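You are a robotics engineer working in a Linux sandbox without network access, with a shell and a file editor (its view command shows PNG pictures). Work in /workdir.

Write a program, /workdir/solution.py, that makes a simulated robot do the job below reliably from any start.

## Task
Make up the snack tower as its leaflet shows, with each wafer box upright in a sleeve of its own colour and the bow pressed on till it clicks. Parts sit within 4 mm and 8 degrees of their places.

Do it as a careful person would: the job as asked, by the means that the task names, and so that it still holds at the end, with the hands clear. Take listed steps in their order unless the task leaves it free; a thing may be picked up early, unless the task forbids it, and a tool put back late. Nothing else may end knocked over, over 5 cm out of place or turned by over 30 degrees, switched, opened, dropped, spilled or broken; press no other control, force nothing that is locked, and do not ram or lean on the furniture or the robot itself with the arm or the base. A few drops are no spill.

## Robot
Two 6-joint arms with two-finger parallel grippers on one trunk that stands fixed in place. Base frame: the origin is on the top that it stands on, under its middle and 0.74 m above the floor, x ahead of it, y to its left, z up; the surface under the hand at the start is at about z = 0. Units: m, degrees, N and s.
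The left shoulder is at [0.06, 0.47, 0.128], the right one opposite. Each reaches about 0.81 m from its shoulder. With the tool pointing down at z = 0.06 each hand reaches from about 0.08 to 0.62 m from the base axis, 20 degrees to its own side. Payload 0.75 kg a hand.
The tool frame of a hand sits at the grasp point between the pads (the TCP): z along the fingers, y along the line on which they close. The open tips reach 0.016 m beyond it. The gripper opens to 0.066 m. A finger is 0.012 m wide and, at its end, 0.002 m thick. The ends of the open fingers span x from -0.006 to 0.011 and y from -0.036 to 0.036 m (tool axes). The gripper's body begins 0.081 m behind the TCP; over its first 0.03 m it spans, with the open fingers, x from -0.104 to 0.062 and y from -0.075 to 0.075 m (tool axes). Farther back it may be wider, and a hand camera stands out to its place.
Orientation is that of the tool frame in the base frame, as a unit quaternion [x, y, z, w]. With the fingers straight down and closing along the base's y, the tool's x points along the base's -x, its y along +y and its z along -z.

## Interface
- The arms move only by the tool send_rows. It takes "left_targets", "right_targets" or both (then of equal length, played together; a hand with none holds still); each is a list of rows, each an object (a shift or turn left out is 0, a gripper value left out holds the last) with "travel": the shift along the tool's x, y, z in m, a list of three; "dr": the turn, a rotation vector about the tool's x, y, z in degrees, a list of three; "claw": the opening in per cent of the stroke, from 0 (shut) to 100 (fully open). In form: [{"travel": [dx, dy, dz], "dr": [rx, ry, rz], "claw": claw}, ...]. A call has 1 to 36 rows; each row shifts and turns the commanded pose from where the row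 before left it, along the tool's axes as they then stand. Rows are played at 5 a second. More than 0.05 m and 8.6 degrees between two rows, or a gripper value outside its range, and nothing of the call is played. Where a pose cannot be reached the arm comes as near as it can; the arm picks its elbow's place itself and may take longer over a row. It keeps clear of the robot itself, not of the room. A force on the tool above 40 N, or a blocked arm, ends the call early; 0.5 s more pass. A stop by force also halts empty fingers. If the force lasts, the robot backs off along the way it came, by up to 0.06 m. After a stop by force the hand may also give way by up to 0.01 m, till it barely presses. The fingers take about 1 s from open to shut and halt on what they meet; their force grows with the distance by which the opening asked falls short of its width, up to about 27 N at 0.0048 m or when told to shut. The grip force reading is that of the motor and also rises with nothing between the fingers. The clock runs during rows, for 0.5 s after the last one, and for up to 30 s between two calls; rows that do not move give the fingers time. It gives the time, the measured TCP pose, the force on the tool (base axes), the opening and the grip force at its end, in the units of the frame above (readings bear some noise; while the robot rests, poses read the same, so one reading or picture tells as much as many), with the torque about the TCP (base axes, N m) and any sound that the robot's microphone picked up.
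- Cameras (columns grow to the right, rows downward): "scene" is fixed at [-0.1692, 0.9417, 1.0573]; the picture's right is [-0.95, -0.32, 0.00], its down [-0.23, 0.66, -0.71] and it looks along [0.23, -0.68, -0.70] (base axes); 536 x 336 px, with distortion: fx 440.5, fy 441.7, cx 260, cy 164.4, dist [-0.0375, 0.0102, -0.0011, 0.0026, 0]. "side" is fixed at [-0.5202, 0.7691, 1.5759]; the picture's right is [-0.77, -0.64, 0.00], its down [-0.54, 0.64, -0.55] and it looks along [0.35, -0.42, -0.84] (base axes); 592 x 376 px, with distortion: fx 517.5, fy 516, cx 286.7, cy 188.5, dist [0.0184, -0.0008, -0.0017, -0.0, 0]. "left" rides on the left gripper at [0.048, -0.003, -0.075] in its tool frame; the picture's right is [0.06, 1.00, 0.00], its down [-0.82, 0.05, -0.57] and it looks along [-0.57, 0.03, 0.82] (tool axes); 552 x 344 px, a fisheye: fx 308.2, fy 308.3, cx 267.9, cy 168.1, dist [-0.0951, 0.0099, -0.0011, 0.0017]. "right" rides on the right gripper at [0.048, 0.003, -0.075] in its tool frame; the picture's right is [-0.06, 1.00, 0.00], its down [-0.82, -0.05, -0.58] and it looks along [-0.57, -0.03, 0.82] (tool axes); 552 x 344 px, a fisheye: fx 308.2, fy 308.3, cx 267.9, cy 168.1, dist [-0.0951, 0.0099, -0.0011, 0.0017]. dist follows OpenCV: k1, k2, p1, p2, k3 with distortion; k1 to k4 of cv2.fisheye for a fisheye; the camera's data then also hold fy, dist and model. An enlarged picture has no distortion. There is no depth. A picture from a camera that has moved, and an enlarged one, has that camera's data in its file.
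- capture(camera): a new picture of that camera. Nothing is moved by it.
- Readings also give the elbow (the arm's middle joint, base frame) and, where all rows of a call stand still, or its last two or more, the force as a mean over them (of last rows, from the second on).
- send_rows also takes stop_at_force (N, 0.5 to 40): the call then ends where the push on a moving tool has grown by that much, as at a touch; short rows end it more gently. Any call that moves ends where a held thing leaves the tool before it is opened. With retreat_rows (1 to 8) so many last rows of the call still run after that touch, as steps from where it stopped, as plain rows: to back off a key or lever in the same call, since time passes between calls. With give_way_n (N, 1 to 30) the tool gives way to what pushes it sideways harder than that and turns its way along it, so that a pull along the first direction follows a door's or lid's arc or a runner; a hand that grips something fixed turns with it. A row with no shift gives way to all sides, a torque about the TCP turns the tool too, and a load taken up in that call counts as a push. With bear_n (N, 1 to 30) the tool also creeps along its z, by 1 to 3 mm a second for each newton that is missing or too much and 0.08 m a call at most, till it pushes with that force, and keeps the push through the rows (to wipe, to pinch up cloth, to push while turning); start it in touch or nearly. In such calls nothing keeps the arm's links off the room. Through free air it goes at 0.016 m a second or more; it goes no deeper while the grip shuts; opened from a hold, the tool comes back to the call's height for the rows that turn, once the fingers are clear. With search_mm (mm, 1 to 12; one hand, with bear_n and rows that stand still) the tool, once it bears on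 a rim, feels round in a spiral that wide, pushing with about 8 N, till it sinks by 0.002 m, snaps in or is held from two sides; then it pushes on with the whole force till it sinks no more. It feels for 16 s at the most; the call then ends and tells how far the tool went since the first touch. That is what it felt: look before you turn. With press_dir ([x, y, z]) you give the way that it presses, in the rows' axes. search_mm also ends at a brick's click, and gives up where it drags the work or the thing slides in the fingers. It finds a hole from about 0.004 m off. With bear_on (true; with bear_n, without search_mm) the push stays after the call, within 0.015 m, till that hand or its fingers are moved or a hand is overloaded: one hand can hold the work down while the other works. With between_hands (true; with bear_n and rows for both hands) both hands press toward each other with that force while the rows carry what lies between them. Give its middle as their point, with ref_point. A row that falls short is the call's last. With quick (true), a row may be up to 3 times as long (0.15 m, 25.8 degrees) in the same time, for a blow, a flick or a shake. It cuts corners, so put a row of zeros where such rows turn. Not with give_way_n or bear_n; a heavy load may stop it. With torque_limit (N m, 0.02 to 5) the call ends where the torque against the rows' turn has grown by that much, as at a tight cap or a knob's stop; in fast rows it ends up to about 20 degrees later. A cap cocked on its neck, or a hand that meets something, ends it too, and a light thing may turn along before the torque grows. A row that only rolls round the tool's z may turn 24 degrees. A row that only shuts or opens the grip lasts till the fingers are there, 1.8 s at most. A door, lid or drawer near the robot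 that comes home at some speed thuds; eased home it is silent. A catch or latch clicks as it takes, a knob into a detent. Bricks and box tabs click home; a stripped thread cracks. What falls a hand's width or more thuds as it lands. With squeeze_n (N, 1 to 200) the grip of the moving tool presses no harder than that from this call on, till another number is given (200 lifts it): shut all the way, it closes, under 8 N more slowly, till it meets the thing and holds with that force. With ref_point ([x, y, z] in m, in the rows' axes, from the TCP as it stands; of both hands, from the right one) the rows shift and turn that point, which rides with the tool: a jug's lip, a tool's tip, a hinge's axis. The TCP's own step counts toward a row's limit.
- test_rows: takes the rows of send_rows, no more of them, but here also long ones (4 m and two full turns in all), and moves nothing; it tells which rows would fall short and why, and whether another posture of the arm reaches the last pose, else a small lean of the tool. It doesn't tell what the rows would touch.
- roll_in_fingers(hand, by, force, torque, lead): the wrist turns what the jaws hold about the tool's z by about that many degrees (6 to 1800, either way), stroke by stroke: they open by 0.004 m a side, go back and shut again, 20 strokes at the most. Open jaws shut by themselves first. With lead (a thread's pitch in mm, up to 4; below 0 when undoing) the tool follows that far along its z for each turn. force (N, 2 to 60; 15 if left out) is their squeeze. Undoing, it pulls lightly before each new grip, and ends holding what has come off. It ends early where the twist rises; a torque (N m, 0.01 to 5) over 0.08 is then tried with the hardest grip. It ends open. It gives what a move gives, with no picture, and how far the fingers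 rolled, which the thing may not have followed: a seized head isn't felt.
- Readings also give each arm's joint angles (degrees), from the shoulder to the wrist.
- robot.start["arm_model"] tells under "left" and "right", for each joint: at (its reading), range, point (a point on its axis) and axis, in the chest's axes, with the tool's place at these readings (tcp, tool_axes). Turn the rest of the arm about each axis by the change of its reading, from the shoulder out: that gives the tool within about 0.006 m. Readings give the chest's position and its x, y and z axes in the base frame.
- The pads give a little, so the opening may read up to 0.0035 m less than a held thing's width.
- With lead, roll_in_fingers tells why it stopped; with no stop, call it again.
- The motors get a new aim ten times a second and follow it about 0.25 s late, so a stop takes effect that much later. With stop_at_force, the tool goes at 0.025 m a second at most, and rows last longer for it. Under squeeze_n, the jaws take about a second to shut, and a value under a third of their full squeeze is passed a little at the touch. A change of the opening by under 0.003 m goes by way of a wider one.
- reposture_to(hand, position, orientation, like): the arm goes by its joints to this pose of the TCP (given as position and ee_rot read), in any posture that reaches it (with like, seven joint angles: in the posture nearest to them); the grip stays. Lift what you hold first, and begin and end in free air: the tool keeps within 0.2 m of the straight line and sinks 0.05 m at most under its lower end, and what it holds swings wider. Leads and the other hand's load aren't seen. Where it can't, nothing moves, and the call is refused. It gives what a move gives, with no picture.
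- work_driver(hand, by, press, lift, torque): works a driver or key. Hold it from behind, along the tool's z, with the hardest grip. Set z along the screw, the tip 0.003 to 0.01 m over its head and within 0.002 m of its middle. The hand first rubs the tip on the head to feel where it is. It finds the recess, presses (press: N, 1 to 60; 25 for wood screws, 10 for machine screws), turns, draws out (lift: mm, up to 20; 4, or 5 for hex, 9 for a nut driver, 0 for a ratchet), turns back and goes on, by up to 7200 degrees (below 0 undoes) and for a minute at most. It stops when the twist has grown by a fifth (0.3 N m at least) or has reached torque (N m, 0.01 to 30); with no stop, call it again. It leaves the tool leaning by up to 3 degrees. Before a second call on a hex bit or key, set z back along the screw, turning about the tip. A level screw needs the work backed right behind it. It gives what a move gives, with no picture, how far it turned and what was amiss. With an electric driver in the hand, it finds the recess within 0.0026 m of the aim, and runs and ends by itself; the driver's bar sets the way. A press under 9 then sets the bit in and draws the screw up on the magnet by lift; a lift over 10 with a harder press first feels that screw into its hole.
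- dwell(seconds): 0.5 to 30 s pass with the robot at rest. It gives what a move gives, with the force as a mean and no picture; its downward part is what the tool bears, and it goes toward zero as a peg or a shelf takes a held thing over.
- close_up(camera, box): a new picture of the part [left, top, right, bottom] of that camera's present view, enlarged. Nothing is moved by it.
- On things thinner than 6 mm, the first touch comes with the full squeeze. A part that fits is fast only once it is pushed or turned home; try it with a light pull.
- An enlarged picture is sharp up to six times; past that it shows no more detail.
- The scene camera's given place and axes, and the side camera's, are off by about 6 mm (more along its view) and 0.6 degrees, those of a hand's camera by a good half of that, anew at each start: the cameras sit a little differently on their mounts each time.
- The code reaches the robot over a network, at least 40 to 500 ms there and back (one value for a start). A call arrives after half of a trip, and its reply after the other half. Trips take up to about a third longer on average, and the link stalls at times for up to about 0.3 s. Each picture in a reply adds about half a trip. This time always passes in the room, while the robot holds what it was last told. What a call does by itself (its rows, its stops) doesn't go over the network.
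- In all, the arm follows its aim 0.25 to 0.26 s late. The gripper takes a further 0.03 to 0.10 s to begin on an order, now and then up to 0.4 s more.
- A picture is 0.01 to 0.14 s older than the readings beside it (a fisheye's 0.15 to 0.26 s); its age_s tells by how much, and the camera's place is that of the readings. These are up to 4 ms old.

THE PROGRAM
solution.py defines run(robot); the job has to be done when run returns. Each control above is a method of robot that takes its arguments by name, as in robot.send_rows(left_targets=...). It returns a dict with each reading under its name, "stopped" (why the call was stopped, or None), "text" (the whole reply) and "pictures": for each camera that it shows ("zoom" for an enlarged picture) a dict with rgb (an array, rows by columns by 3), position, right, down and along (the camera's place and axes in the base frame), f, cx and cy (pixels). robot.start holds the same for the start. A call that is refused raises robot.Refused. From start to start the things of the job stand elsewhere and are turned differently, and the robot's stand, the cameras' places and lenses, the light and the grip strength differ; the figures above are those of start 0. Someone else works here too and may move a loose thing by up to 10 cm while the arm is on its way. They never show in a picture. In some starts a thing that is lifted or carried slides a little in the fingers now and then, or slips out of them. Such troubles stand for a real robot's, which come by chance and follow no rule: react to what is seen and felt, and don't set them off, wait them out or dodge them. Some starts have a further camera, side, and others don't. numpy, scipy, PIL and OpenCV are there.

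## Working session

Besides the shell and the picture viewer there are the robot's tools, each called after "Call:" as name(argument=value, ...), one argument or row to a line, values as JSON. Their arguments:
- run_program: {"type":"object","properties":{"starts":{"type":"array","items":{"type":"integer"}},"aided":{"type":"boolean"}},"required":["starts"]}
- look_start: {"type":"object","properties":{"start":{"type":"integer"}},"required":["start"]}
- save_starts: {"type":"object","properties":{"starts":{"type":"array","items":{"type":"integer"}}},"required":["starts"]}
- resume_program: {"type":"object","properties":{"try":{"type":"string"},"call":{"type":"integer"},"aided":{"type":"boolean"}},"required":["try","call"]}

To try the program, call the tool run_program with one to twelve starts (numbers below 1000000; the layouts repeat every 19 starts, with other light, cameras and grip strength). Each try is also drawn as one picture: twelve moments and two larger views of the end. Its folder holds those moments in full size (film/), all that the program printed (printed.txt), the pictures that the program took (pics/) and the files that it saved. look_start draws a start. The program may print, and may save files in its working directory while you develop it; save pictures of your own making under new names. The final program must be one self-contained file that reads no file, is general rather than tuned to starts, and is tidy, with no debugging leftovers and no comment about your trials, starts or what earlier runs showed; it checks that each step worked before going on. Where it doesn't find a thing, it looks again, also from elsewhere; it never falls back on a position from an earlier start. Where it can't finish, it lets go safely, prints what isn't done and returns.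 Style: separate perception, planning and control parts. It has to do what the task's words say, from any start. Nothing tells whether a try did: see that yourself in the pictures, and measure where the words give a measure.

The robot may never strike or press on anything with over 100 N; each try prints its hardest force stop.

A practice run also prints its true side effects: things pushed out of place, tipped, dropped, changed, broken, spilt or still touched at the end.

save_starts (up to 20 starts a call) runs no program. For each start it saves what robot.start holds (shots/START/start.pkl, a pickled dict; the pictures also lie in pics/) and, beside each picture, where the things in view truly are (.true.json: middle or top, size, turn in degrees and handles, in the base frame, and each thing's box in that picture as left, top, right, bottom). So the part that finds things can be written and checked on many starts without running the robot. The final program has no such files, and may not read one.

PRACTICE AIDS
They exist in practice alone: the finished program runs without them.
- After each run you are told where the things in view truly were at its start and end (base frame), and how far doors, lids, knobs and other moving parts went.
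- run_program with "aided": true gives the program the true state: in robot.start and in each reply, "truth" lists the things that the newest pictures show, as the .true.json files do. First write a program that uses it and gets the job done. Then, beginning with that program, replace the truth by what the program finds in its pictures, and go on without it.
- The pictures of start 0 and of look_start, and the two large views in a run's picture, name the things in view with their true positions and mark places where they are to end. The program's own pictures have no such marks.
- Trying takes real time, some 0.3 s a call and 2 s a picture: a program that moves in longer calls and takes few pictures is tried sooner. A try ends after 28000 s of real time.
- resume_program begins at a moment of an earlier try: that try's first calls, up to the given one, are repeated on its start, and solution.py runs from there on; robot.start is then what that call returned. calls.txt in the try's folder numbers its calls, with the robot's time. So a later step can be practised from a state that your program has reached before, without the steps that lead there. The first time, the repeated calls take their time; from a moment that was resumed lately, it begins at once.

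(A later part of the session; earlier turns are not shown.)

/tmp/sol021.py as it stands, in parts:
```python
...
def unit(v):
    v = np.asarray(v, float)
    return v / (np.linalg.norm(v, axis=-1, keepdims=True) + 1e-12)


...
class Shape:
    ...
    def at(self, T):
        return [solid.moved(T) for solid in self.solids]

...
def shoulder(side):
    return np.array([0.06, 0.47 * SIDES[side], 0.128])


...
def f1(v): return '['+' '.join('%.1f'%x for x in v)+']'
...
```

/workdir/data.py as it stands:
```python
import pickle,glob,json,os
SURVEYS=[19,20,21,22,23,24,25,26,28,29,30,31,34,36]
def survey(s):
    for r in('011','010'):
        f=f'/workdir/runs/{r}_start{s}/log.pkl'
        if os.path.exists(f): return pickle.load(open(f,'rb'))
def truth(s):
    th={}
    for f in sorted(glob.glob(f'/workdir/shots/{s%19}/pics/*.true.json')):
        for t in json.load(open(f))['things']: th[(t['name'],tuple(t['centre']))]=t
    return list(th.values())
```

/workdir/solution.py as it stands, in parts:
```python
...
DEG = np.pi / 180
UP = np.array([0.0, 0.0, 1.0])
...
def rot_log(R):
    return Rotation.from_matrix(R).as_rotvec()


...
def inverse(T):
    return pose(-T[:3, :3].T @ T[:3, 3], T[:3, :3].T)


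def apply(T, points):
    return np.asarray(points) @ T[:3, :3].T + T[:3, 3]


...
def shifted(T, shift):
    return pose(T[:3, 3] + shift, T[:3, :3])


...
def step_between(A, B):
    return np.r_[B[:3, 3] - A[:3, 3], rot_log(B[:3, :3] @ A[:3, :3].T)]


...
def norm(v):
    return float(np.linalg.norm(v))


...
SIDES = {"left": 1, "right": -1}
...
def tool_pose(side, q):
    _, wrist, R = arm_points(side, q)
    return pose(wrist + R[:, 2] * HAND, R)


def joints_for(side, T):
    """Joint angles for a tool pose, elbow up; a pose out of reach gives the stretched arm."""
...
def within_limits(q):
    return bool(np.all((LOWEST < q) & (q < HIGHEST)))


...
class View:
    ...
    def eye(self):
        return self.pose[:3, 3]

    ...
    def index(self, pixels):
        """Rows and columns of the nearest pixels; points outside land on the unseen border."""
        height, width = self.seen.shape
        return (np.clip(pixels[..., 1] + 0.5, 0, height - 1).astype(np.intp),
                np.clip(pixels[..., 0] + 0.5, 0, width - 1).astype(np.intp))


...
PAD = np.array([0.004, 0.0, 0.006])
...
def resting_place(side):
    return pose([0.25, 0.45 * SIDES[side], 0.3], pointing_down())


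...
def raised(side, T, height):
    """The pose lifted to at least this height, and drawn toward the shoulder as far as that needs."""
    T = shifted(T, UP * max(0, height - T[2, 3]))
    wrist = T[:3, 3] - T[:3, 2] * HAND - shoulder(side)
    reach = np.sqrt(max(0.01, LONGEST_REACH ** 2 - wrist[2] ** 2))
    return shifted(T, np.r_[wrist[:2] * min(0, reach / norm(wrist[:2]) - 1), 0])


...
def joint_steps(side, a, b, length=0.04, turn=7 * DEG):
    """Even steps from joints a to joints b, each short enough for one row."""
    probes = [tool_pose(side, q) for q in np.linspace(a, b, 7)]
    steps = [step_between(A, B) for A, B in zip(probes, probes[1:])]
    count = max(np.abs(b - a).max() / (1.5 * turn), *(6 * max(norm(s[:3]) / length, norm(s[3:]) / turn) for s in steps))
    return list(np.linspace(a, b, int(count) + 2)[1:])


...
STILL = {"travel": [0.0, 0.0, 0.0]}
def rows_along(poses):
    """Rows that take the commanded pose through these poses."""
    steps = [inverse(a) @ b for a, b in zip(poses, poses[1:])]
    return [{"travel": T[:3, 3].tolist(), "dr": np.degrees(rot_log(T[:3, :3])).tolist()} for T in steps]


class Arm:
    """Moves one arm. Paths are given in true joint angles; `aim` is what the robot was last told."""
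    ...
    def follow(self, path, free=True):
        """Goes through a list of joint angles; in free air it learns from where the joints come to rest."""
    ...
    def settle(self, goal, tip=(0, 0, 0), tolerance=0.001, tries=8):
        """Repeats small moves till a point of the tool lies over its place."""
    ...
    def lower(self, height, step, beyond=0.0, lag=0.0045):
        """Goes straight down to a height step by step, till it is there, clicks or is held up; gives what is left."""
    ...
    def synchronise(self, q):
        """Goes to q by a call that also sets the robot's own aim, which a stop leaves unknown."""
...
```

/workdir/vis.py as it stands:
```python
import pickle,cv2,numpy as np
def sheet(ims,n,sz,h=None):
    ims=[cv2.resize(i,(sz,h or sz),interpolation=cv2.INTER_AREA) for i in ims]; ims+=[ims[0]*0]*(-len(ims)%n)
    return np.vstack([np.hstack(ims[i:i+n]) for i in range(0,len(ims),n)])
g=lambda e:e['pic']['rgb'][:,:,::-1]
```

View /workdir/start0/pics/000_side.png

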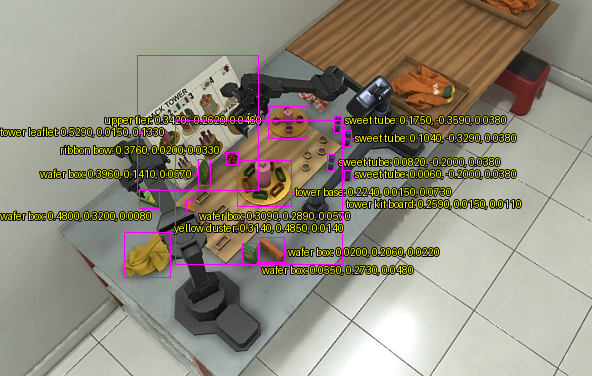

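```bash
cd /workdir; cat > exp/ab1.py <<'EOF'
import pickle
LEN={'gr':.082,'or':.082,'tu':.065,'bo':.03,'up':.048}
def jac(side,q,tip):
    T=tool_pose(side,q); p=apply(T,tip); cols=[]
    for d in 1e-5*np.eye(6):
        U=tool_pose(side,q+d); cols.append(np.r_[apply(U,tip)-p,rot_log(U[:3,:3]@T[:3,:3].T)]/1e-5)
    return np.array(cols).T
def run(robot):
    sounds=set(); arms={s:Arm(robot,s,sounds) for s in SIDES}; log=[]; rnd=np.random.default_rng(1)
    for a in arms.values():
        a.follow(joint_steps(a.side,a.read,joints_for(a.side,raised(a.side,a.tool,.3))))
        a.follow(joint_steps(a.side,a.read,joints_for(a.side,resting_place(a.side))))
    a=arms['left']; S='left'
    P=pickle.load(open('/workdir/seat_poses.pkl','rb')); P=[P[i] for i in rnd.permutation(len(P))[:10]]
    send=a.send; cur=[None]
    def send2(rows,**k):
        send(rows,**k)
        if cur[0]: cur[0]['trace'].append(a.read.copy())
    a.send=send2
    def bump(dq):
        new=a.aim+dq; a.send(rows_along([tool_pose(S,a.aim),tool_pose(S,new)])+[STILL]); a.aim=new
    for kind,side,q in P:
        q=q*([1,1,1,-1,1,-1] if side=='right' else 1); q[0]=35*DEG
        seat=tool_pose(S,q); tip=apply(inverse(seat),apply(seat,PAD)-UP*LEN[kind]); depth={'bo':.01,'up':.017,'tu':.021}.get(kind,.0257)
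        rim=shifted(seat,UP*depth)
        if not within_limits(joints_for(S,shifted(rim,UP*.018))): continue
        for method in METHODS:
            cur[0]=None; high=raised(S,shifted(rim,rnd.normal(size=3)*[.02,.02,0]),rim[2,3]+.09)
            a.follow(joint_steps(S,a.read,joints_for(S,high)))
            if method==METHODS[0]: a.synchronise(a.aim)
            off=rnd.normal(size=3)*[.0015,.0015,0]
            a.follow(joint_steps(S,a.read,joints_for(S,shifted(rim,off+UP*(.010 if method=='A' else .018)))))
            robot.dwell(seconds=1)
            cur[0]=dict(kind=kind,method=method,rim=rim,tip=tip,trace=[a.read.copy()]); log.append(cur[0])
            if method=='A':
                a.settle(shifted(rim,UP*.006),tip); cur[0]['mark']=len(cur[0]['trace']); a.lower(rim[2,3]-.008,.004)
            else:
                for k in range(22):
                    e=np.r_[apply(rim,tip)-apply(a.tool,tip),step_between(a.tool,rim)[3:]]
                    if e[2]>.007: break
                    J=jac(S,a.read,tip); lat=norm(e[:2]); wait=-e[2]<.007 and e[2]<0 and lat>.001 and k<14
                    down=0 if wait else .0025
                    if method=='B': dq=np.linalg.solve(J,np.r_[.7*e[:2],-down,.3*e[3:]])
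                    if method=='C':
                        W=np.diag([1/.0001,1/.0001,1/.0005,1/.02,1/.02,1/.02]); R=np.diag(1/np.array([.1,.1,.0003,.003,.1,.1]))
                        dq=np.linalg.lstsq(np.r_[W@J,R],np.r_[W@np.r_[.7*e[:2],-down,.3*e[3:]],np.zeros(6)],rcond=None)[0]
                    if method=='D':
                        dq=np.linalg.solve(J,np.r_[0,0,-down,0,0,0]); Jl=J[:2][:,[0,4]]; dq[[0,4]]+=np.linalg.solve(Jl,.7*e[:2])
                    bump(dq)
            pickle.dump(log,open('log.pkl','wb'))
    cur[0]=None; a.follow(joint_steps(S,a.read,joints_for(S,raised(S,a.tool,.3))))
METHODS='ABCD'
EOF
cat src/[a-y]_*.py exp/ab1.py > solution.py; python3 -m py_compile solution.py
```

```text
(no output)
```

Call:
run_program(
  starts=[4,12],
)

```text
start 4: the program ran to its end; ended at 692 s after 519 calls; force stops 0; side effects: none; picture: runs/024_start4/film.png
truly, at the start (base frame, m): tower base middle [0.188, -0.007, 0.073], turned -103.0 degrees; wafer box middle [0.257, 0.269, 0.057], turned -155.0 degrees; wafer box middle [0.351, -0.008, 0.057], turned 99.0 degrees; wafer box middle [0.162, 0.157, 0.057], turned 80.0 degrees; wafer box middle [0.338, 0.22, 0.057], turned 58.0 degrees; wafer box middle [0.396, -0.117, 0.057], turned -154.0 degrees; wafer box middle [0.446, 0.175, 0.057], turned 79.0 degrees; upper tier middle [0.364, -0.26, 0.046], turned -90.0 degrees; sweet tube middle [0.078, -0.18, 0.038], turned 117.0 degrees; sweet tube middle [0.076, -0.269, 0.038], turned -66.0 degrees; sweet tube middle [0.415, -0.066, 0.047], turned -68.0 degrees; sweet tube middle [0.118, -0.359, 0.038], turned -166.0 degrees; ribbon bow middle [0.267, 0.155, 0.033], turned 12.0 degrees; tower kit board middle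 [0.309, -0.035, 0.011], turned -90.0 degrees; tower leaflet middle [0.579, -0.026, 0.133], turned -91.0 degrees; yellow duster middle [0.365, 0.435, 0.014]
truly, at the end (base frame, m): tower base middle [0.188, -0.007, 0.073], turned -103.0 degrees; wafer box middle [0.257, 0.269, 0.057], turned -155.0 degrees; wafer box middle [0.351, -0.008, 0.057], turned 99.0 degrees; wafer box middle [0.162, 0.157, 0.057], turned 80.0 degrees; wafer box middle [0.338, 0.22, 0.057], turned 58.0 degrees; wafer box middle [0.396, -0.117, 0.057], turned -154.0 degrees; wafer box middle [0.446, 0.175, 0.057], turned 79.0 degrees; upper tier middle [0.364, -0.26, 0.046], turned -90.0 degrees; sweet tube middle [0.078, -0.18, 0.038], turned 117.0 degrees; sweet tube middle [0.076, -0.269, 0.038], turned -66.0 degrees; sweet tube middle [0.415, -0.066, 0.047], turned -68.0 degrees; sweet tube middle [0.118, -0.359, 0.038], turned -166.0 degrees; ribbon bow middle [0.267, 0.155, 0.033], turned 12.0 degrees; red dishcloth middle [0.398, -0.514, 0.019]; yellow duster middle [0.365, 0.435, 0.014]

start 12: the program ran to its end; ended at 587 s after 516 calls; force stops 0; side effects: none; picture: runs/024_start12/film.png
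truly, at the start (base frame, m): tower base middle [0.192, -0.011, 0.073], turned 19.0 degrees; wafer box middle [0.357, 0.052, 0.057], turned 128.0 degrees; wafer box middle [0.338, 0.269, 0.057], turned 73.0 degrees; wafer box middle [0.451, 0.26, 0.057], turned 80.0 degrees; wafer box middle [0.104, 0.294, 0.048], turned -64.0 degrees; wafer box middle [0.416, -0.009, 0.057], turned -44.0 degrees; wafer box middle [0.24, 0.19, 0.057], turned -13.0 degrees; upper tier middle [0.364, -0.26, 0.046], turned -90.0 degrees; sweet tube middle [0.21, -0.42, 0.038], turned 4.0 degrees; sweet tube middle [0.436, -0.135, 0.047], turned -41.0 degrees; sweet tube middle [0.114, -0.176, 0.038], turned -26.0 degrees; sweet tube middle [0.197, -0.313, 0.047], turned -18.0 degrees; ribbon bow middle [0.17, 0.353, 0.024], turned 79.0 degrees; red dishcloth middle [0.398, -0.514, 0.019]; yellow duster middle [0.365, 0.435, 0.014]; tower kit board middle [0.309, -0.035, 0.011], turned -90.0 degrees
truly, at the end (base frame, m): tower base middle [0.192, -0.011, 0.073], turned 19.0 degrees; wafer box middle [0.357, 0.052, 0.057], turned 128.0 degrees; wafer box middle [0.338, 0.269, 0.057], turned 73.0 degrees; wafer box middle [0.451, 0.26, 0.057], turned 80.0 degrees; wafer box middle [0.104, 0.294, 0.048], turned -64.0 degrees; wafer box middle [0.416, -0.009, 0.057], turned -44.0 degrees; wafer box middle [0.24, 0.19, 0.057], turned -13.0 degrees; upper tier middle [0.364, -0.26, 0.046], turned -90.0 degrees; sweet tube middle [0.21, -0.42, 0.038], turned 4.0 degrees; sweet tube middle [0.436, -0.135, 0.047], turned -41.0 degrees; sweet tube middle [0.114, -0.176, 0.038], turned -26.0 degrees; sweet tube middle [0.197, -0.313, 0.047], turned -18.0 degrees; ribbon bow middle [0.17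, 0.353, 0.024], turned 79.0 degrees; red dishcloth middle [0.398, -0.514, 0.019]; yellow duster middle [0.365, 0.435, 0.014]
```

```bash
cd /workdir; export OMP_NUM_THREADS=1 OPENBLAS_NUM_THREADS=1; cat > t_ab.py <<'EOF'
exec(open('/workdir/dev.py').read())
from collections import defaultdict
S=defaultdict(list)
for path in sorted(glob.glob(f'/workdir/runs/{sys.argv[1]}_*/log.pkl')):
    for e in pickle.load(open(path,'rb')):
        T=[tool_pose('left',q) for q in e['trace']]; p0=apply(e['rim'],e['tip']); rad=unit((p0-shoulder('left'))*[1,1,0]); B=np.array([rad,np.cross(UP,rad),UP])
        P=np.array([B@(apply(t,e['tip'])-p0)*1e3 for t in T]); k=np.argmax(P[:,2]<-1)
        if P[k,2]>=-1: print('never',e['method']); continue
        u=(P[k-1,2]+1)/(P[k-1,2]-P[k,2]); at=P[k-1]+u*(P[k]-P[k-1]); rot=norm(step_between(T[k],e['rim'])[3:])/DEG
        S[e['method']].append((at[0],at[1],norm(at[:2]),rot,k))
        if len(sys.argv)>2 and e['method'] in sys.argv[2]: print(e['kind'],e['method'],' '.join('%.1f/%.1f/%.0f'%tuple(p) for p in P))
for m,v in S.items():
    v=np.array(v); print(m,len(v),'radial %.2f+-%.2f tang %.2f+-%.2f miss med %.2f max %.2f rot %.2f max %.2f calls %.1f'%(v[:,0].mean(),v[:,0].std(),v[:,1].mean(),v[:,1].std(),np.median(v[:,2]),v[:,2].max(),v[:,3].mean(),v[:,3].max(),v[:,4].mean()),np.sort(v[:,2])[-6:])
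EOF
python3 t_ab.py 024; python3 t_ab.py 024 BC | head -24
```

```text
A 18 radial -0.07+-0.62 tang 0.12+-0.73 miss med 0.80 max 1.70 rot 0.41 max 0.97 calls 4.9 [1.08 1.09 1.21 1.25 1.5  1.7 ]
B 18 radial 0.16+-0.38 tang -0.29+-0.50 miss med 0.60 max 1.43 rot 0.56 max 1.64 calls 8.3 [0.8  0.8  0.84 0.87 1.11 1.43]
C 18 radial 0.16+-0.95 tang -0.11+-0.44 miss med 0.67 max 2.41 rot 1.87 max 2.87 calls 12.8 [0.75 1.15 1.17 2.   2.11 2.41]
D 18 radial 0.18+-0.45 tang -0.03+-0.52 miss med 0.51 max 1.49 rot 0.77 max 1.62 calls 9.8 [0.78 0.79 0.84 1.15 1.2  1.49]
tu B -1.0/-0.8/21 -0.5/0.2/18 0.3/0.3/15 0.3/0.4/13 -0.1/0.4/11 0.5/0.6/7 0.3/0.7/3 -0.4/0.5/-2 0.1/0.7/-4 0.2/-0.6/-12
tu C -1.5/1.1/18 -1.6/0.2/15 -0.4/-1.6/10 0.3/-1.7/9 0.2/-1.5/5 0.3/-1.4/5 0.6/-0.9/5 0.6/-0.3/5 -0.2/0.0/5 0.6/0.4/1 0.7/0.5/1 -0.0/0.6/-2 -0.9/0.5/-6 -0.6/0.5/-6 -0.2/0.3/-10
tu B 1.4/1.8/15 0.6/0.1/9 1.0/-0.9/5 -0.4/-0.9/1 1.0/-0.1/-3 -0.4/-0.3/-14
tu C -3.0/0.5/10 -3.4/0.6/11 -1.8/0.5/13 -0.5/0.8/13 0.8/0.7/14 1.4/1.5/16 1.6/1.6/16 0.9/-0.8/16 -1.3/-0.5/13 -0.8/-0.3/12 0.9/-0.3/12 -0.1/-0.3/7 -0.1/-0.0/6 0.3/-0.1/4 -0.7/0.1/-1 -0.3/0.1/-2 0.2/0.1/-3 -0.1/0.1/-8
or B -0.0/-0.8/21 0.3/-0.9/18 0.3/-0.9/14 -0.9/-1.0/11 -0.0/-0.8/9 0.5/-0.7/8 -0.3/-0.8/5 -0.1/1.6/2 -0.1/1.4/1 -0.5/0.6/0 0.5/-1.2/-1 -0.2/-0.9/-4 -0.1/-0.5/-5 0.6/-0.1/-8
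or C 2.4/-0.3/15 -0.8/-0.2/11 -1.3/-0.6/9 -1.2/-0.3/7 0.1/-0.3/4 0.4/0.0/1 0.2/0.1/0 0.3/0.2/-3 -0.2/0.3/-5 0.9/0.3/-6 0.4/0.4/-8
gr B -2.8/1.0/18 -3.3/1.0/14 -2.7/0.9/9 -1.1/1.2/8 0.7/-0.1/5 3.0/0.3/3 0.8/-0.1/-2 -0.5/-0.5/-5 0.2/-0.3/-7 -0.6/0.3/-11
gr C 0.9/1.9/18 -0.5/0.6/17 -1.1/-0.0/16 -1.1/-1.0/16 0.0/-1.2/16 0.7/-0.9/16 0.8/-0.9/16 1.1/-0.8/16 0.8/0.4/13 0.7/0.5/11 -0.8/0.7/7 -1.1/0.6/6 -1.0/0.6/5 -1.0/0.2/4 -0.8/-0.3/3 -0.8/-0.8/3 1.4/-0.9/0 1.9/-1.0/-1 1.3/0.0/-4 0.9/-0.0/-6 -0.4/-0.0/-11
or B -1.9/-0.7/19 -2.3/-0.8/14 -1.4/-0.5/11 0.7/-0.2/11 1.3/-0.4/8 0.6/-0.2/5 -0.3/-0.3/1 0.4/-0.3/1 -0.4/-0.2/-4 -0.5/0.0/-5 0.3/-0.2/-6 0.8/0.0/-9
or C -0.6/-0.9/18 -0.5/-0.4/18 -0.4/-0.2/18 1.8/0.0/18 0.5/1.1/18 0.6/0.8/18 0.1/-0.2/18 -0.3/0.2/18 0.7/0.2/18 0.2/0.1/16 -1.3/0.1/11 -1.8/-0.2/9 -1.1/0.1/6 3.3/-0.3/6 2.9/-0.2/6 -1.2/0.2/5 -1.4/-0.0/3 -2.1/-0.1/-2 -0.9/0.2/-4 0.6/0.3/-5 1.9/-0.4/-9
tu B 0.5/0.8/15 0.3/0.0/9 0.1/-0.0/0 -1.2/-0.2/-9
tu C 4.7/-1.0/19 0.4/-1.5/13 -0.4/-0.7/5 -0.3/-0.3/5 -1.2/0.3/5 -0.8/0.1/5 1.0/0.2/4 0.2/0.0/-0 0.1/0.6/-1 -0.7/1.0/-3 0.5/0.7/-6 -0.1/0.3/-8
gr B -2.4/-1.0/21 -0.6/-0.6/18 2.4/-0.5/17 0.4/-0.5/4 -1.2/-0.3/-3 0.5/0.3/-6 -2.2/-0.1/-18
gr C -2.8/2.6/22 -1.2/2.9/19 1.1/0.3/17 0.5/0.8/13 0.9/-0.7/12 0.5/-0.3/8 0.0/-0.6/4 -0.5/-1.4/1 -0.6/-0.9/1 -0.7/0.1/1 -0.4/0.3/0 0.5/0.5/-1 0.8/1.0/-6 0.4/0.2/-8
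tu B 0.5/2.0/15 -0.6/1.8/14 -0.9/1.4/11 -0.1/-1.0/10 -0.5/-1.2/6 -0.6/-1.2/6 -0.8/0.6/6 0.6/0.1/6 0.3/0.0/4 0.3/1.8/4 -0.0/1.4/3 -1.5/0.5/3 -1.2/-0.0/4 -1.0/-0.1/4 0.0/-0.3/5 1.4/-0.3/4 1.4/-1.4/4 0.5/-0.4/2 0.4/-0.4/-1 -0.1/-0.2/-2 0.3/-0.0/-5 -0.5/0.0/-9
tu C -2.6/3.5/17 -2.7/0.8/17 -1.0/-1.8/17 0.8/-2.0/17 0.3/-1.5/17 0.3/-0.8/17 -0.9/-0.2/17 -0.6/0.2/15 1.2/0.1/15 -1.2/1.1/10 -0.7/1.3/8 -0.4/-0.4/5 0.9/-0.5/3 0.3/-0.4/-0 0.5/-0.3/-0 0.5/0.8/-3 0.0/1.0/-8
tu B -2.0/-1.4/15 -2.2/-0.7/15 -0.7/1.2/15 0.8/1.9/16 1.6/2.2/16 0.8/0.7/12 0.5/-0.8/11 0.8/-1.4/9 -0.5/0.1/3 -0.0/0.2/1 0.1/0.5/-1 -0.5/1.0/-1 -0.1/-0.1/-4 -0.8/0.0/-9
tu C -1.6/1.9/15 -0.5/0.4/16 -1.0/0.3/16 -1.1/-0.5/16 0.3/-1.0/16 0.2/-1.1/16 0.2/-0.6/16 -1.0/-0.2/16 -0.7/-0.1/13 -0.0/0.0/11 0.2/-0.0/10 0.5/-0.1/8 1.0/-0.1/7 0.3/-0.1/4 0.1/0.0/-0 -0.7/0.1/-4 -0.3/-0.1/-7
tu B -0.2/2.7/20 -1.0/2.4/16 0.7/1.2/15 -0.7/0.3/6 -0.4/-1.1/2 0.6/-1.4/1 0.8/-0.8/0 -0.0/-0.8/-2 0.2/0.0/-10
tu C -1.0/-3.0/20 -0.6/-3.0/15 -1.5/1.2/10 -1.2/1.2/10 1.0/1.2/8 -0.1/1.2/2 0.2/-0.6/2 -0.5/-0.4/1 0.7/-0.6/-0 -0.4/-0.7/-3 -0.4/-0.6/-6 -0.1/-0.5/-7
tu B 1.0/-0.5/18 0.9/-0.7/14 -0.2/-0.5/8 -0.7/-0.6/4 0.7/-1.0/1 0.3/-0.0/1 -0.9/-0.2/-7
tu C -3.4/3.5/18 -3.0/2.4/18 -0.8/-0.6/19 1.4/-0.7/18 1.4/-0.2/18 0.6/-1.1/17 -2.4/-0.9/17 -2.1/-0.9/17 -0.3/-0.7/16 0.7/0.3/13 1.8/0.9/13 1.1/1.1/9 -0.5/0.9/5 -0.3/1.0/3 -0.3/-0.2/3 0.7/-0.5/2 -0.5/-0.4/-2 0.3/-0.4/-2 -0.5/-0.3/-8
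or B 1.7/-2.5/18 0.8/-2.6/13 -0.3/-0.8/10 -1.0/-0.9/8 -0.6/-0.5/7 0.1/0.1/5 0.3/0.2/3 0.4/0.4/-0 0.1/0.5/-2 -0.6/0.4/-6 0.0/0.6/-7
or C 1.3/1.5/19 1.1/-0.4/15 0.2/-0.5/13 -0.1/-0.6/9 0.0/-0.3/8 -0.8/-0.3/5 -0.8/-0.3/2 0.0/-0.3/0 -0.3/-0.3/-5 -0.5/-0.4/-6 0.2/-0.3/-9
```

```bash
cd /workdir; export OMP_NUM_THREADS=1 OPENBLAS_NUM_THREADS=1; cat > t_ab2.py <<'EOF'
exec(open('/workdir/dev.py').read())
exec(open('/workdir/exp/ab1.py').read().split('def run')[0])
S='left'
for path in sorted(glob.glob(f'/workdir/runs/024_*/log.pkl')):
    for e in pickle.load(open(path,'rb')):
        if e['method']!='B' or len(e['trace'])>9: continue
        rim,tip=e['rim'],e['tip']; print(path[-18:],e['kind'],f1(e['trace'][0]/DEG))
        for k,(q,q2) in enumerate(zip(e['trace'],e['trace'][1:])):
            T=tool_pose(S,q); er=np.r_[apply(rim,tip)-apply(T,tip),step_between(T,rim)[3:]]; J=jac(S,q,tip)
            lat=norm(er[:2]); wait=-er[2]<.007 and er[2]<0 and lat>.001 and k<14
            dq=np.linalg.solve(J,np.r_[.7*er[:2],-(0 if wait else .0025),.3*er[3:]])
            print('   cmd',np.round(dq/DEG,2),'got',np.round((q2-q)/DEG,2),'z %.1f'%(-er[2]*1e3))
EOF
python3 t_ab2.py
```

```text
24_start12/log.pkl tu [35.3 27.6 52.1 7.1 83.9 -24.7]
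   cmd [-0.18 -0.43  1.2   0.1  -0.77 -0.27] got [-0.17  0.    0.99  0.01 -0.61 -0.3 ] z 14.5
   cmd [-0.04 -0.41  1.18  0.08 -0.9  -0.14] got [-0.14  0.04  0.62  0.08 -0.6  -0.2 ] z 9.0
   cmd [ 0.05 -0.4   0.69  0.04 -0.44  0.01] got [-0.    0.05  0.65  0.   -0.22  0.  ] z 5.4
   cmd [ 0.05 -0.39  1.19  0.05 -1.08 -0.08] got [-0.06  0.01  0.93  0.31 -1.08 -0.1 ] z 1.2
   cmd [ 0.03 -0.57  1.46 -0.03 -1.13 -0.14] got [ 0.04  0.03  1.81 -0.09 -1.3  -0.1 ] z -3.4
24_start12/log.pkl tu [34.9 33.5 42.4 -17.5 93.0 51.0]
   cmd [-0.01 -0.38  1.17 -0.09 -0.77  0.26] got [-0.07  0.09  0.9   0.01 -0.59  0.  ] z 14.9
   cmd [ 0.05 -0.48  1.37 -0.1  -0.95  0.41] got [-0.    0.02  1.69 -0.01 -1.16  0.6 ] z 9.3
   cmd [ 0.05 -0.61  1.6  -0.09 -1.19  0.42] got [ 0.    0.09  1.5   0.   -0.85  0.2 ] z 0.2
24_start12/log.pkl gr [34.8 45.2 34.6 -14.8 91.6 -130.3]
   cmd [ 0.09  0.48 -0.39 -0.08 -0.12  0.03] got [ 0.02  0.58 -0.56  0.01 -0.04  0.  ] z 21.0
   cmd [ 0.08 -0.11  0.7  -0.08 -0.61  0.15] got [-0.01  0.2  -0.13 -0.01 -0.55  0.  ] z 18.3
   cmd [ 0.09 -0.77  1.92 -0.08 -1.    0.3 ] got [ 0.06  0.17  2.08 -0.08 -1.31  0.4 ] z 17.3
   cmd [ 0.06 -0.63  1.68 -0.06 -1.17  0.33] got [ 0.04  0.06  1.33 -0.02 -0.8   0.2 ] z 4.5
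   cmd [ 0.04 -0.44  1.34 -0.05 -1.18  0.33] got [ 0.19  0.05  0.5  -0.31 -0.76  0.3 ] z -3.3
   cmd [-0.04 -0.77  1.93  0.03 -1.37  0.34] got [-0.02 -0.03  2.33 -0.   -1.51  0.3 ] z -6.0
024_start4/log.pkl tu [35.3 28.6 48.5 2.4 103.0 -138.1]
   cmd [-0.2  -0.03  0.55 -0.04 -0.44 -0.1 ] got [-0.05  0.04  0.75  0.02 -0.38  0.  ] z 20.1
   cmd [-0.17 -0.02  0.51 -0.05 -0.55 -0.1 ] got [-0.13  0.08  0.01 -0.01 -0.38 -0.1 ] z 15.9
   cmd [-0.08 -0.27  0.93 -0.04 -0.64 -0.02] got [-0.11  0.03  1.69 -0.01 -1.02 -0.1 ] z 15.1
   cmd [-0.   -0.23  0.87 -0.04 -0.82  0.03] got [-0.06 -0.04  0.77 -0.18 -0.7   0.  ] z 6.2
   cmd [ 0.08 -0.18  0.31  0.02 -0.32  0.11] got [ 0.01  0.04  0.12 -0.1  -0.31  0.1 ] z 2.5
   cmd [ 0.09 -0.32  0.54  0.04 -0.36  0.09] got [-0.02 -0.06  0.29  0.19 -0.27  0.  ] z 1.5
   cmd [ 0.07 -0.33  0.56 -0.02 -0.36  0.06] got [-0.    0.    0.42 -0.   -0.18  0.  ] z 0.5
   cmd [ 0.07 -0.38  1.12 -0.02 -0.95  0.03] got [ 0.09 -0.03  1.59 -0.   -1.4   0.  ] z -1.7
024_start4/log.pkl tu [34.9 27.3 52.0 7.4 84.0 -24.9]
   cmd [ 0.05 -0.26  0.9  -0.03 -0.59 -0.07] got [-0.02  0.03  0.74 -0.01 -0.57  0.  ] z 17.9
   cmd [ 0.07 -0.32  1.   -0.02 -0.69 -0.1 ] got [ 0.02 -0.02  1.07  0.01 -0.62 -0.1 ] z 13.6
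   cmd [ 0.05 -0.24  0.91 -0.02 -0.79 -0.11] got [-0.01  0.01  0.72 -0.   -0.49 -0.1 ] z 7.8
   cmd [ 0.06 -0.23  0.9  -0.01 -0.87 -0.1 ] got [-0.02  0.02  0.49 -0.01 -0.72 -0.3 ] z 3.7
   cmd [ 0.08 -0.33  0.56 -0.02 -0.38  0.04] got [ 0.1   0.01  0.1  -0.    0.    0.  ] z 1.2
   cmd [ 0.01 -0.37  1.13  0.   -0.92 -0.08] got [ 0.03 -0.03  1.42 -0.09 -0.96  0.  ] z 0.5
024_start4/log.pkl tu [34.9 32.7 43.3 -17.7 92.7 51.2]
   cmd [ 0.03  0.18  0.18 -0.04 -0.31  0.12] got [-0.02  0.37  0.07 -0.01 -0.22  0.  ] z 17.0
   cmd [ 0.05 -0.15  0.76 -0.04 -0.6   0.25] got [ 0.02  0.06  0.43  0.01 -0.4   0.  ] z 13.3
   cmd [ 0.04 -0.29  1.   -0.04 -0.72  0.32] got [-0.02 -0.01  1.07 -0.01 -0.62  0.2 ] z 10.5
   cmd [ 0.06 -0.29  1.01 -0.04 -0.84  0.37] got [ 0.01  0.01  1.73  0.01 -1.38  0.3 ] z 4.9
   cmd [ 0.05 -0.48  1.35 -0.04 -1.07  0.48] got [-0.01 -0.    1.2  -0.   -1.1   0.3 ] z -4.3
```

```bash
cd /workdir; export OMP_NUM_THREADS=1 OPENBLAS_NUM_THREADS=1; python3 t_ab.py 024 D | cut -c1-260; python3 t_ab.py 024 A | cut -c1-200
```

```text
tu D -1.5/-0.6/20 -0.9/-0.9/18 -0.6/-1.0/13 0.7/-0.9/6 0.1/-0.6/5 0.5/-0.4/1 0.3/-0.3/-3 0.9/-0.6/-4 -1.2/-0.2/-7 -0.5/-0.3/-10
tu D 0.8/1.3/22 0.5/0.3/18 -0.4/-0.9/15 -0.1/-0.9/12 0.8/-0.8/11 -0.5/-1.0/6 -0.5/-1.0/6 -0.4/-0.0/7 0.5/0.0/7 -0.9/0.2/2 0.0/0.2/2 -0.2/0.4/-2 -0.4/0.1/-5 -0.0/0.2/-7
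or D -5.0/0.6/23 -0.7/-0.9/19 0.7/-1.5/16 1.2/-1.2/13 0.1/-1.0/10 0.5/0.1/8 0.3/0.0/4 -0.3/0.2/1 0.7/0.2/-0 0.3/0.3/-3 0.2/0.0/-7 -2.0/0.1/-10
gr D -5.2/2.6/12 -0.1/0.4/12 0.1/-0.5/11 0.1/-0.6/10 0.4/-0.7/10 0.9/-0.6/9 0.8/-0.5/7 0.9/-0.5/7 0.5/-1.0/7 -0.2/0.1/7 0.1/0.1/7 1.0/-0.3/5 -0.0/-0.1/4 -1.3/-0.1/1 -1.4/0.6/1 1.8/0.7/1 1.3/0.8/-1 0.7/0.6/-3 -0.3/0.8/-6 0.2/0.8/-7
or D -1.0/-1.2/20 -0.6/-1.2/18 -0.6/-1.4/13 0.4/-0.9/12 0.2/-1.1/11 0.7/-0.2/9 0.9/0.4/7 0.1/0.5/3 -1.1/0.5/1 -1.3/0.5/1 -1.1/0.4/1 -0.2/0.2/2 1.2/0.1/2 1.2/0.0/2 0.8/-0.1/1 1.0/-0.2/1 0.3/-0.2/-1 0.6/-0.5/-2 -0.4/-0.3/-6 -0.0/-0.6/-8
tu D -1.5/-0.3/21 -0.7/1.6/17 0.7/1.2/15 0.6/2.1/6 0.5/1.3/4 0.3/0.1/4 0.5/0.0/3 0.5/-0.0/-1 -0.5/-0.4/-9
gr D -1.4/-2.4/16 0.6/-2.1/14 2.3/-1.2/14 0.4/-1.0/1 0.3/0.4/1 0.7/0.5/1 -1.1/0.0/-6 -0.8/0.2/-4 0.5/0.4/-8
tu D -3.6/-5.1/16 -0.3/-0.5/17 0.8/0.1/16 -0.0/0.5/12 0.4/1.0/10 -0.5/0.9/6 -0.8/0.5/6 0.1/0.6/5 -0.3/0.7/2 -0.2/0.5/-1 0.9/0.4/-1 -0.2/-0.2/-5 -0.3/-0.2/-7 0.5/-0.6/-9
tu D -3.4/1.7/16 -1.8/1.5/16 0.7/0.6/16 1.1/-0.5/13 0.7/-0.5/9 0.1/0.0/5 -0.1/0.2/5 -0.1/-0.2/3 0.0/0.1/-0 -0.5/-0.1/-3 0.3/-0.1/-4 0.9/-0.0/-7
tu D -1.0/0.9/20 -0.7/0.5/15 -0.0/0.4/12 -0.4/-0.1/8 -0.0/-0.1/5 0.4/-0.1/1 -0.2/-0.2/-3 -0.2/-0.1/-7 -0.7/-0.2/-11
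tu D -1.2/-2.2/17 -0.1/-3.0/16 0.9/-1.1/10 1.2/0.9/7 -1.5/0.5/6 -0.3/0.9/9 1.6/0.6/8 0.6/0.5/1 0.3/0.6/-3 0.5/-1.0/-4 -0.2/-0.4/-6 -0.4/-0.1/-10
or D -3.4/-3.6/18 -1.7/-2.9/14 -0.8/-1.9/11 2.3/0.7/9 1.1/0.7/6 0.1/0.6/5 -0.7/0.7/3 -0.3/0.9/2 0.0/0.8/-1 0.6/0.7/-3 -0.3/-0.2/-6 0.9/-0.3/-8
gr D -0.7/3.7/16 -0.2/1.3/13 0.1/0.2/11 0.1/0.3/10 0.7/-0.7/8 0.7/-0.7/8 -1.0/-0.7/3 -1.1/-0.7/3 -1.1/-0.7/3 -0.7/-0.6/4 2.5/0.1/4 2.4/0.4/3 -1.3/1.1/4 -1.1/1.0/4 -1.0/1.0/4 1.2/-0.4/4 1.6/-0.7/2 0.9/-0.7/0 0.3/-1.2/-1 0.4/-0.9/-3 -0.7/-0.1/-6 -0.2/-0.0/-7 0.7
or D -4.2/-0.6/14 0.3/-1.7/13 1.2/-1.8/13 1.9/-1.9/12 1.3/-1.1/10 -1.6/-0.1/7 -2.0/0.4/6 -0.3/0.3/6 1.2/0.5/7 1.0/0.4/7 0.5/0.4/6 0.5/0.3/3 0.0/-0.5/1 0.6/-1.0/0 0.1/-1.0/-0 -0.4/0.5/-2 -0.3/0.8/-3 0.5/1.0/-5 0.2/1.1/-6 -0.8/0.9/-10
tu D 2.4/2.4/15 0.9/2.7/8 0.3/1.6/6 -0.0/0.4/6 0.1/0.3/6 0.5/-0.9/3 -0.9/-1.1/-2 -0.7/-1.2/-4 0.5/-1.2/-6 0.3/-0.9/-12
gr D 0.9/0.4/21 3.8/-0.3/20 2.9/-1.1/15 0.3/-0.8/11 -2.1/-1.3/1 -2.4/-1.3/1 0.3/-0.2/-2 0.6/-0.2/-2 1.0/-0.1/-4 0.7/0.1/-5 -0.5/-0.0/-9
tu D -2.5/-0.7/12 -0.3/-0.8/10 -0.5/-0.6/9 0.3/0.5/8 -0.7/0.6/4 -0.1/0.6/4 0.6/0.0/3 -0.2/-0.1/-1 -0.0/-0.1/-3 -0.1/-0.1/-6 0.0/-0.2/-9
tu D -1.0/1.7/19 -1.0/1.7/17 -0.4/-0.4/16 0.0/-0.9/12 0.1/-0.7/9 -0.5/-0.7/7 -0.8/-0.5/4 0.4/-0.5/1 -0.4/-0.1/-1 0.2/-0.1/-4 -0.7/0.0/-6 0.3/0.3/-7 0.1/0.4/-9
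A 18 radial -0.07+-0.62 tang 0.12+-0.73 miss med 0.80 max 1.70 rot 0.41 max 0.97 calls 4.9 [1.08 1.09 1.21 1.25 1.5  1.7 ]
B 18 radial 0.16+-0.38 tang -0.29+-0.50 miss med 0.60 max 1.43 rot 0.56 max 1.64 calls 8.3 [0.8  0.8  0.84 0.87 1.11 1.43]
C 18 radial 0.16+-0.95 tang -0.11+-0.44 miss med 0.67 max 2.41 rot 1.87 max 2.87 calls 12.8 [0.75 1.15 1.17 2.   2.11 2.41]
D 18 radial 0.18+-0.45 tang -0.03+-0.52 miss med 0.51 max 1.49 rot 0.77 max 1.62 calls 9.8 [0.78 0.79 0.84 1.15 1.2  1.49]
tu A 1.2/1.3/11 -0.3/-1.9/1 2.5/0.4/7 -2.2/-1.8/3 0.2/0.7/5 0.4/0.7/2 0.8/0.7/2 0.5/0.8/-5 -0.2/0.8/-8
tu A -1.8/3.2/8 -0.2/-1.3/8 -0.4/1.7/8 -0.3/-0.3/8 -0.7/-1.0/3 -0.5/0.6/1 0.2/0.5/-2 -0.7/0.5/-7 -1.0/-0.4/-13
or A -3.1/4.5/7 2.9/-2.2/8 1.8/0.5/8 0.4/0.3/7 -0.1/0.9/6 -0.6/1.1/-1 -1.3/1.1/-4 -0.5/0.9/-8
gr A 1.1/-1.2/12 0.6/1.7/6 -1.1/0.1/6 -0.3/-0.2/5 -0.5/-0.8/2 -1.0/-0.5/-2 0.3/-0.3/-3 -1.8/-0.2/-9
or A 1.3/-0.3/12 -0.9/-0.1/5 -1.8/-0.3/0 1.0/-0.5/0 -1.6/-0.5/-4 -1.8/-0.8/-7
tu A -1.5/3.0/12 -0.4/0.5/8 0.1/0.6/6 0.2/0.7/-1 0.1/0.9/-8 0.4/1.6/-12
gr A 1.5/1.2/10 -2.1/0.9/1 0.3/-0.3/6 -0.6/0.1/0 -0.2/0.1/-0 -1.4/-0.2/-10 -0.9/-0.2/-12
tu A -3.0/-1.8/8 -1.1/-0.1/5 -0.7/0.3/7 -0.6/-0.2/2 -0.7/-0.0/-2 -0.2/-0.1/-5 -0.5/-0.3/-10
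tu A 0.1/0.9/6 -0.2/0.6/1 -0.7/0.6/-4 -1.1/0.3/-7 -0.3/-0.2/-10
tu A 0.3/2.8/11 -0.9/0.2/4 -1.1/0.3/-4 -0.6/0.0/-7 -1.1/0.1/-11
tu A -0.5/4.9/6 -0.9/-0.9/5 -0.7/0.7/6 -0.3/-0.8/6 0.2/-1.0/2 -0.4/-1.7/-1 -0.7/-1.6/-5 -0.8/-2.1/-8
or A -1.4/6.1/8 0.1/0.9/7 -0.5/1.0/3 -0.2/0.8/1 0.0/0.8/-3 0.4/0.5/-7
gr A 0.8/-1.3/12 0.0/0.5/6 0.9/0.5/3 0.5/0.6/-2 0.7/0.3/-5 -0.2/0.5/-8
or A 1.2/-4.8/12 0.6/-0.7/7 0.2/-1.1/3 -0.5/-1.1/-1 3.1/-1.9/-3 1.0/-1.9/-7
tu A -0.8/-0.7/8 1.4/1.2/5 -0.2/1.8/4 -0.1/-1.5/6 0.1/2.5/7 -0.9/0.6/5 0.0/0.2/7 -0.3/1.0/1 0.1/1.0/-8 1.0/1.5/-5 0.2/-0.0/-10
gr A 1.3/1.3/13 -1.4/1.3/1 -1.2/-2.0/2 1.0/-0.6/9 0.1/-0.2/4 0.0/-0.5/1 1.6/-0.6/0 1.2/-0.4/-3 0.4/-0.4/-9
tu A -1.7/-2.3/11 -0.5/1.3/7 0.7/-2.3/6 1.3/0.8/6 -1.2/-0.4/6 -0.2/0.0/6 0.4/-0.2/1 0.9/-0.0/-3 -1.1/0.1/-7 -0.2/0.2/-9
tu A -1.1/2.8/6 -2.3/0.4/3 0.0/0.5/8 -0.2/0.5/4 0.4/0.5/2 -0.2/0.5/-2 -0.0/0.6/-6
A 18 radial -0.07+-0.62 tang 0.12+-0.73 miss med 0.80 max 1.70 rot 0.41 max 0.97 calls 4.9 [1.08 1.09 1.21 1.25 1.5  1.7 ]
B 18 radial 0.16+-0.38 tang -0.29+-0.50 miss med 0.60 max 1.43 rot 0.56 max 1.64 calls 8.3 [0.8  0.8  0.84 0.87 1.11 1.43]
C 18 radial 0.16+-0.95 tang -0.11+-0.44 miss med 0.67 max 2.41 rot 1.87 max 2.87 calls 12.8 [0.75 1.15 1.17 2.   2.11 2.41]
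D 18 radial 0.18+-0.45 tang -0.03+-0.52 miss med 0.51 max 1.49 rot 0.77 max 1.62 calls 9.8 [0.78 0.79 0.84 1.15 1.2  1.49]
```

```bash
cd /workdir; python3 - <<'EOF'
s=open('exp/ab1.py').read()
a=s.index("            else:\n                for k in range(22)"); b=s.index("            pickle.dump(log")
s=s[:a]+'''            else:
                waits=0; cur[0]['down']=[]
                def drop(down):
                    J=jac(S,a.read,tip); dq=np.linalg.solve(J,np.r_[0,0,-down,0,0,0]); dq[1:3]=np.maximum(dq[1:3],0)
                    if down: dq[1:3]*=-down/(J[2,1:3]@dq[1:3])
                    dq[4]=-dq[1:3].sum(); return J,dq
                a.settle(shifted(rim,UP*.016),tip,.0025); cur[0]['mark']=len(cur[0]['trace'])
                if method in 'H':
                    J,dq=drop(.003); dq[[0,4]]-=np.linalg.solve(J[:2][:,[0,4]],J[:2]@dq); a.follow([a.joints+dq],free=False); cur[0]['down'].append(.003)
                for k in range(30):
                    e=apply(rim,tip)-apply(a.tool,tip)
                    if e[2]>.018: break
                    wait=-.007<e[2]<-.001 and norm(e[:2])>.001 and waits<6; waits+=wait
                    J,dq=drop(0 if wait else .003); use=[3,4] if method=='G' else [0,4]
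                    dq[use]+=np.linalg.solve(J[:2][:,use],.6*e[:2]*(e[2]<0)-J[:2]@dq)
                    bump(dq); cur[0]['down'].append(0 if wait else .003)
'''+s[b:]
s=s.replace("METHODS='ABCD'","METHODS='FGH'").replace(".010 if method=='A' else .018",".016").replace("default_rng(1)","default_rng(int(robot.start['pictures']['left']['rgb'].sum()))")
open('exp/ab2.py','w').write(s)
EOF
cat src/[a-y]_*.py exp/ab2.py > solution.py; python3 -m py_compile solution.py
```

```text
(no output)
```

Call:
run_program(
  starts=[4,12,18],
)

```text
start 4: the program ran to its end; ended at 743 s after 563 calls; force stops 0; side effects: none; picture: runs/025_start4/film.png
truly, at the start (base frame, m): tower base middle [0.188, -0.007, 0.073], turned -103.0 degrees; wafer box middle [0.257, 0.269, 0.057], turned -155.0 degrees; wafer box middle [0.351, -0.008, 0.057], turned 99.0 degrees; wafer box middle [0.162, 0.157, 0.057], turned 80.0 degrees; wafer box middle [0.338, 0.22, 0.057], turned 58.0 degrees; wafer box middle [0.396, -0.117, 0.057], turned -154.0 degrees; wafer box middle [0.446, 0.175, 0.057], turned 79.0 degrees; upper tier middle [0.364, -0.26, 0.046], turned -90.0 degrees; sweet tube middle [0.078, -0.18, 0.038], turned 117.0 degrees; sweet tube middle [0.076, -0.269, 0.038], turned -66.0 degrees; sweet tube middle [0.415, -0.066, 0.047], turned -68.0 degrees; sweet tube middle [0.118, -0.359, 0.038], turned -166.0 degrees; ribbon bow middle [0.267, 0.155, 0.033], turned 12.0 degrees; tower kit board middle [0.309, -0.035, 0.011], turned -90.0 degrees; tower leaflet middle [0.579, -0.026, 0.133], turned -91.0 degrees; yellow duster middle [0.365, 0.435, 0.014]
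truly, at the end (base frame, m): tower base middle [0.188, -0.007, 0.073], turned -103.0 degrees; wafer box middle [0.257, 0.269, 0.057], turned -155.0 degrees; wafer box middle [0.351, -0.008, 0.057], turned 99.0 degrees; wafer box middle [0.162, 0.157, 0.057], turned 80.0 degrees; wafer box middle [0.338, 0.22, 0.057], turned 58.0 degrees; wafer box middle [0.396, -0.117, 0.057], turned -154.0 degrees; wafer box middle [0.446, 0.175, 0.057], turned 79.0 degrees; upper tier middle [0.364, -0.26, 0.046], turned -90.0 degrees; sweet tube middle [0.078, -0.18, 0.038], turned 117.0 degrees; sweet tube middle [0.076, -0.269, 0.038], turned -66.0 degrees; sweet tube middle [0.415, -0.066, 0.047], turned -68.0 degrees; sweet tube middle [0.118, -0.359, 0.038], turned -166.0 degrees; ribbon bow middle [0.267, 0.155, 0.033], turned 12.0 degrees; red dishcloth middle [0.398, -0.514, 0.019]; yellow duster middle [0.365, 0.435, 0.014]

start 12: the program ran to its end; ended at 624 s after 554 calls; force stops 0; side effects: none; picture: runs/025_start12/film.png
truly, at the start (base frame, m): tower base middle [0.192, -0.011, 0.073], turned 19.0 degrees; wafer box middle [0.357, 0.052, 0.057], turned 128.0 degrees; wafer box middle [0.338, 0.269, 0.057], turned 73.0 degrees; wafer box middle [0.451, 0.26, 0.057], turned 80.0 degrees; wafer box middle [0.104, 0.294, 0.048], turned -64.0 degrees; wafer box middle [0.416, -0.009, 0.057], turned -44.0 degrees; wafer box middle [0.24, 0.19, 0.057], turned -13.0 degrees; upper tier middle [0.364, -0.26, 0.046], turned -90.0 degrees; sweet tube middle [0.21, -0.42, 0.038], turned 4.0 degrees; sweet tube middle [0.436, -0.135, 0.047], turned -41.0 degrees; sweet tube middle [0.114, -0.176, 0.038], turned -26.0 degrees; sweet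 tube middle [0.197, -0.313, 0.047], turned -18.0 degrees; ribbon bow middle [0.17, 0.353, 0.024], turned 79.0 degrees; red dishcloth middle [0.398, -0.514, 0.019]; yellow duster middle [0.365, 0.435, 0.014]; tower kit board middle [0.309, -0.035, 0.011], turned -90.0 degrees
truly, at the end (base frame, m): tower base middle [0.192, -0.011, 0.073], turned 19.0 degrees; wafer box middle [0.357, 0.052, 0.057], turned 128.0 degrees; wafer box middle [0.338, 0.269, 0.057], turned 73.0 degrees; wafer box middle [0.451, 0.26, 0.057], turned 80.0 degrees; wafer box middle [0.104, 0.294, 0.048], turned -64.0 degrees; wafer box middle [0.416, -0.009, 0.057], turned -44.0 degrees; wafer box middle [0.24, 0.19, 0.057], turned -13.0 degrees; upper tier middle [0.364, -0.26, 0.046], turned -90.0 degrees; sweet tube middle [0.21, -0.42, 0.038], turned 4.0 degrees; sweet tube middle [0.436, -0.135, 0.047], turned -41.0 degrees; sweet tube middle [0.114, -0.176, 0.038], turned -26.0 degrees; sweet tube middle [0.197, -0.313, 0.047], turned -18.0 degrees; ribbon bow middle [0.17, 0.353, 0.024], turned 79.0 degrees; red dishcloth middle [0.398, -0.514, 0.019]; yellow duster middle [0.365, 0.435, 0.014]

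start 18: the program ran to its end; ended at 721 s after 560 calls; force stops 0; side effects: none; picture: runs/025_start18/film.png
truly, at the start (base frame, m): tower base middle [0.288, 0.038, 0.073], turned 81.0 degrees; wafer box middle [0.449, 0.359, 0.048], turned -6.0 degrees; wafer box middle [0.228, 0.382, 0.048], turned -64.0 degrees; wafer box middle [0.173, 0.364, 0.048], turned -1.0 degrees; wafer box middle [0.507, 0.129, 0.057], turned 91.0 degrees; wafer box middle [0.225, 0.25, 0.057], turned 35.0 degrees; wafer box middle [0.137, 0.242, 0.048], turned -134.0 degrees; upper tier middle [0.416, -0.231, 0.046], turned -2.0 degrees; sweet tube middle [0.127, -0.295, 0.038], turned 170.0 degrees; sweet tube middle [0.287, -0.116, 0.047], turned 47.0 degrees; sweet tube middle [0.227, -0.351, 0.038], turned -16.0 degrees; sweet tube middle [0.174, -0.303, 0.038], turned -142.0 degrees; ribbon bow middle [0.455, 0.062, 0.033], turned 92.0 degrees; tower kit board middle [0.359, 0.015, 0.011], turned -90.0 degrees; yellow duster middle [0.415, 0.485, 0.014]; tower leaflet middle [0.63, 0.068, 0.133], turned -90.0 degrees
truly, at the end (base frame, m): tower base middle [0.288, 0.038, 0.073], turned 81.0 degrees; wafer box middle [0.449, 0.359, 0.048], turned -6.0 degrees; wafer box middle [0.228, 0.382, 0.048], turned -64.0 degrees; wafer box middle [0.173, 0.364, 0.048], turned -1.0 degrees; wafer box middle [0.507, 0.129, 0.057], turned 91.0 degrees; wafer box middle [0.225, 0.25, 0.057], turned 35.0 degrees; wafer box middle [0.137, 0.242, 0.048], turned -134.0 degrees; upper tier middle [0.416, -0.231, 0.046], turned -2.0 degrees; sweet tube middle [0.127, -0.295, 0.038], turned 170.0 degrees; sweet tube middle [0.287, -0.116, 0.047], turned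 47.0 degrees; sweet tube middle [0.227, -0.351, 0.038], turned -16.0 degrees; sweet tube middle [0.174, -0.303, 0.038], turned -142.0 degrees; ribbon bow middle [0.455, 0.062, 0.033], turned 92.0 degrees; red dishcloth middle [0.448, -0.464, 0.019]; yellow duster middle [0.415, 0.485, 0.014]; orange t-shirt middle [0.12, -0.746, 0.026]
```

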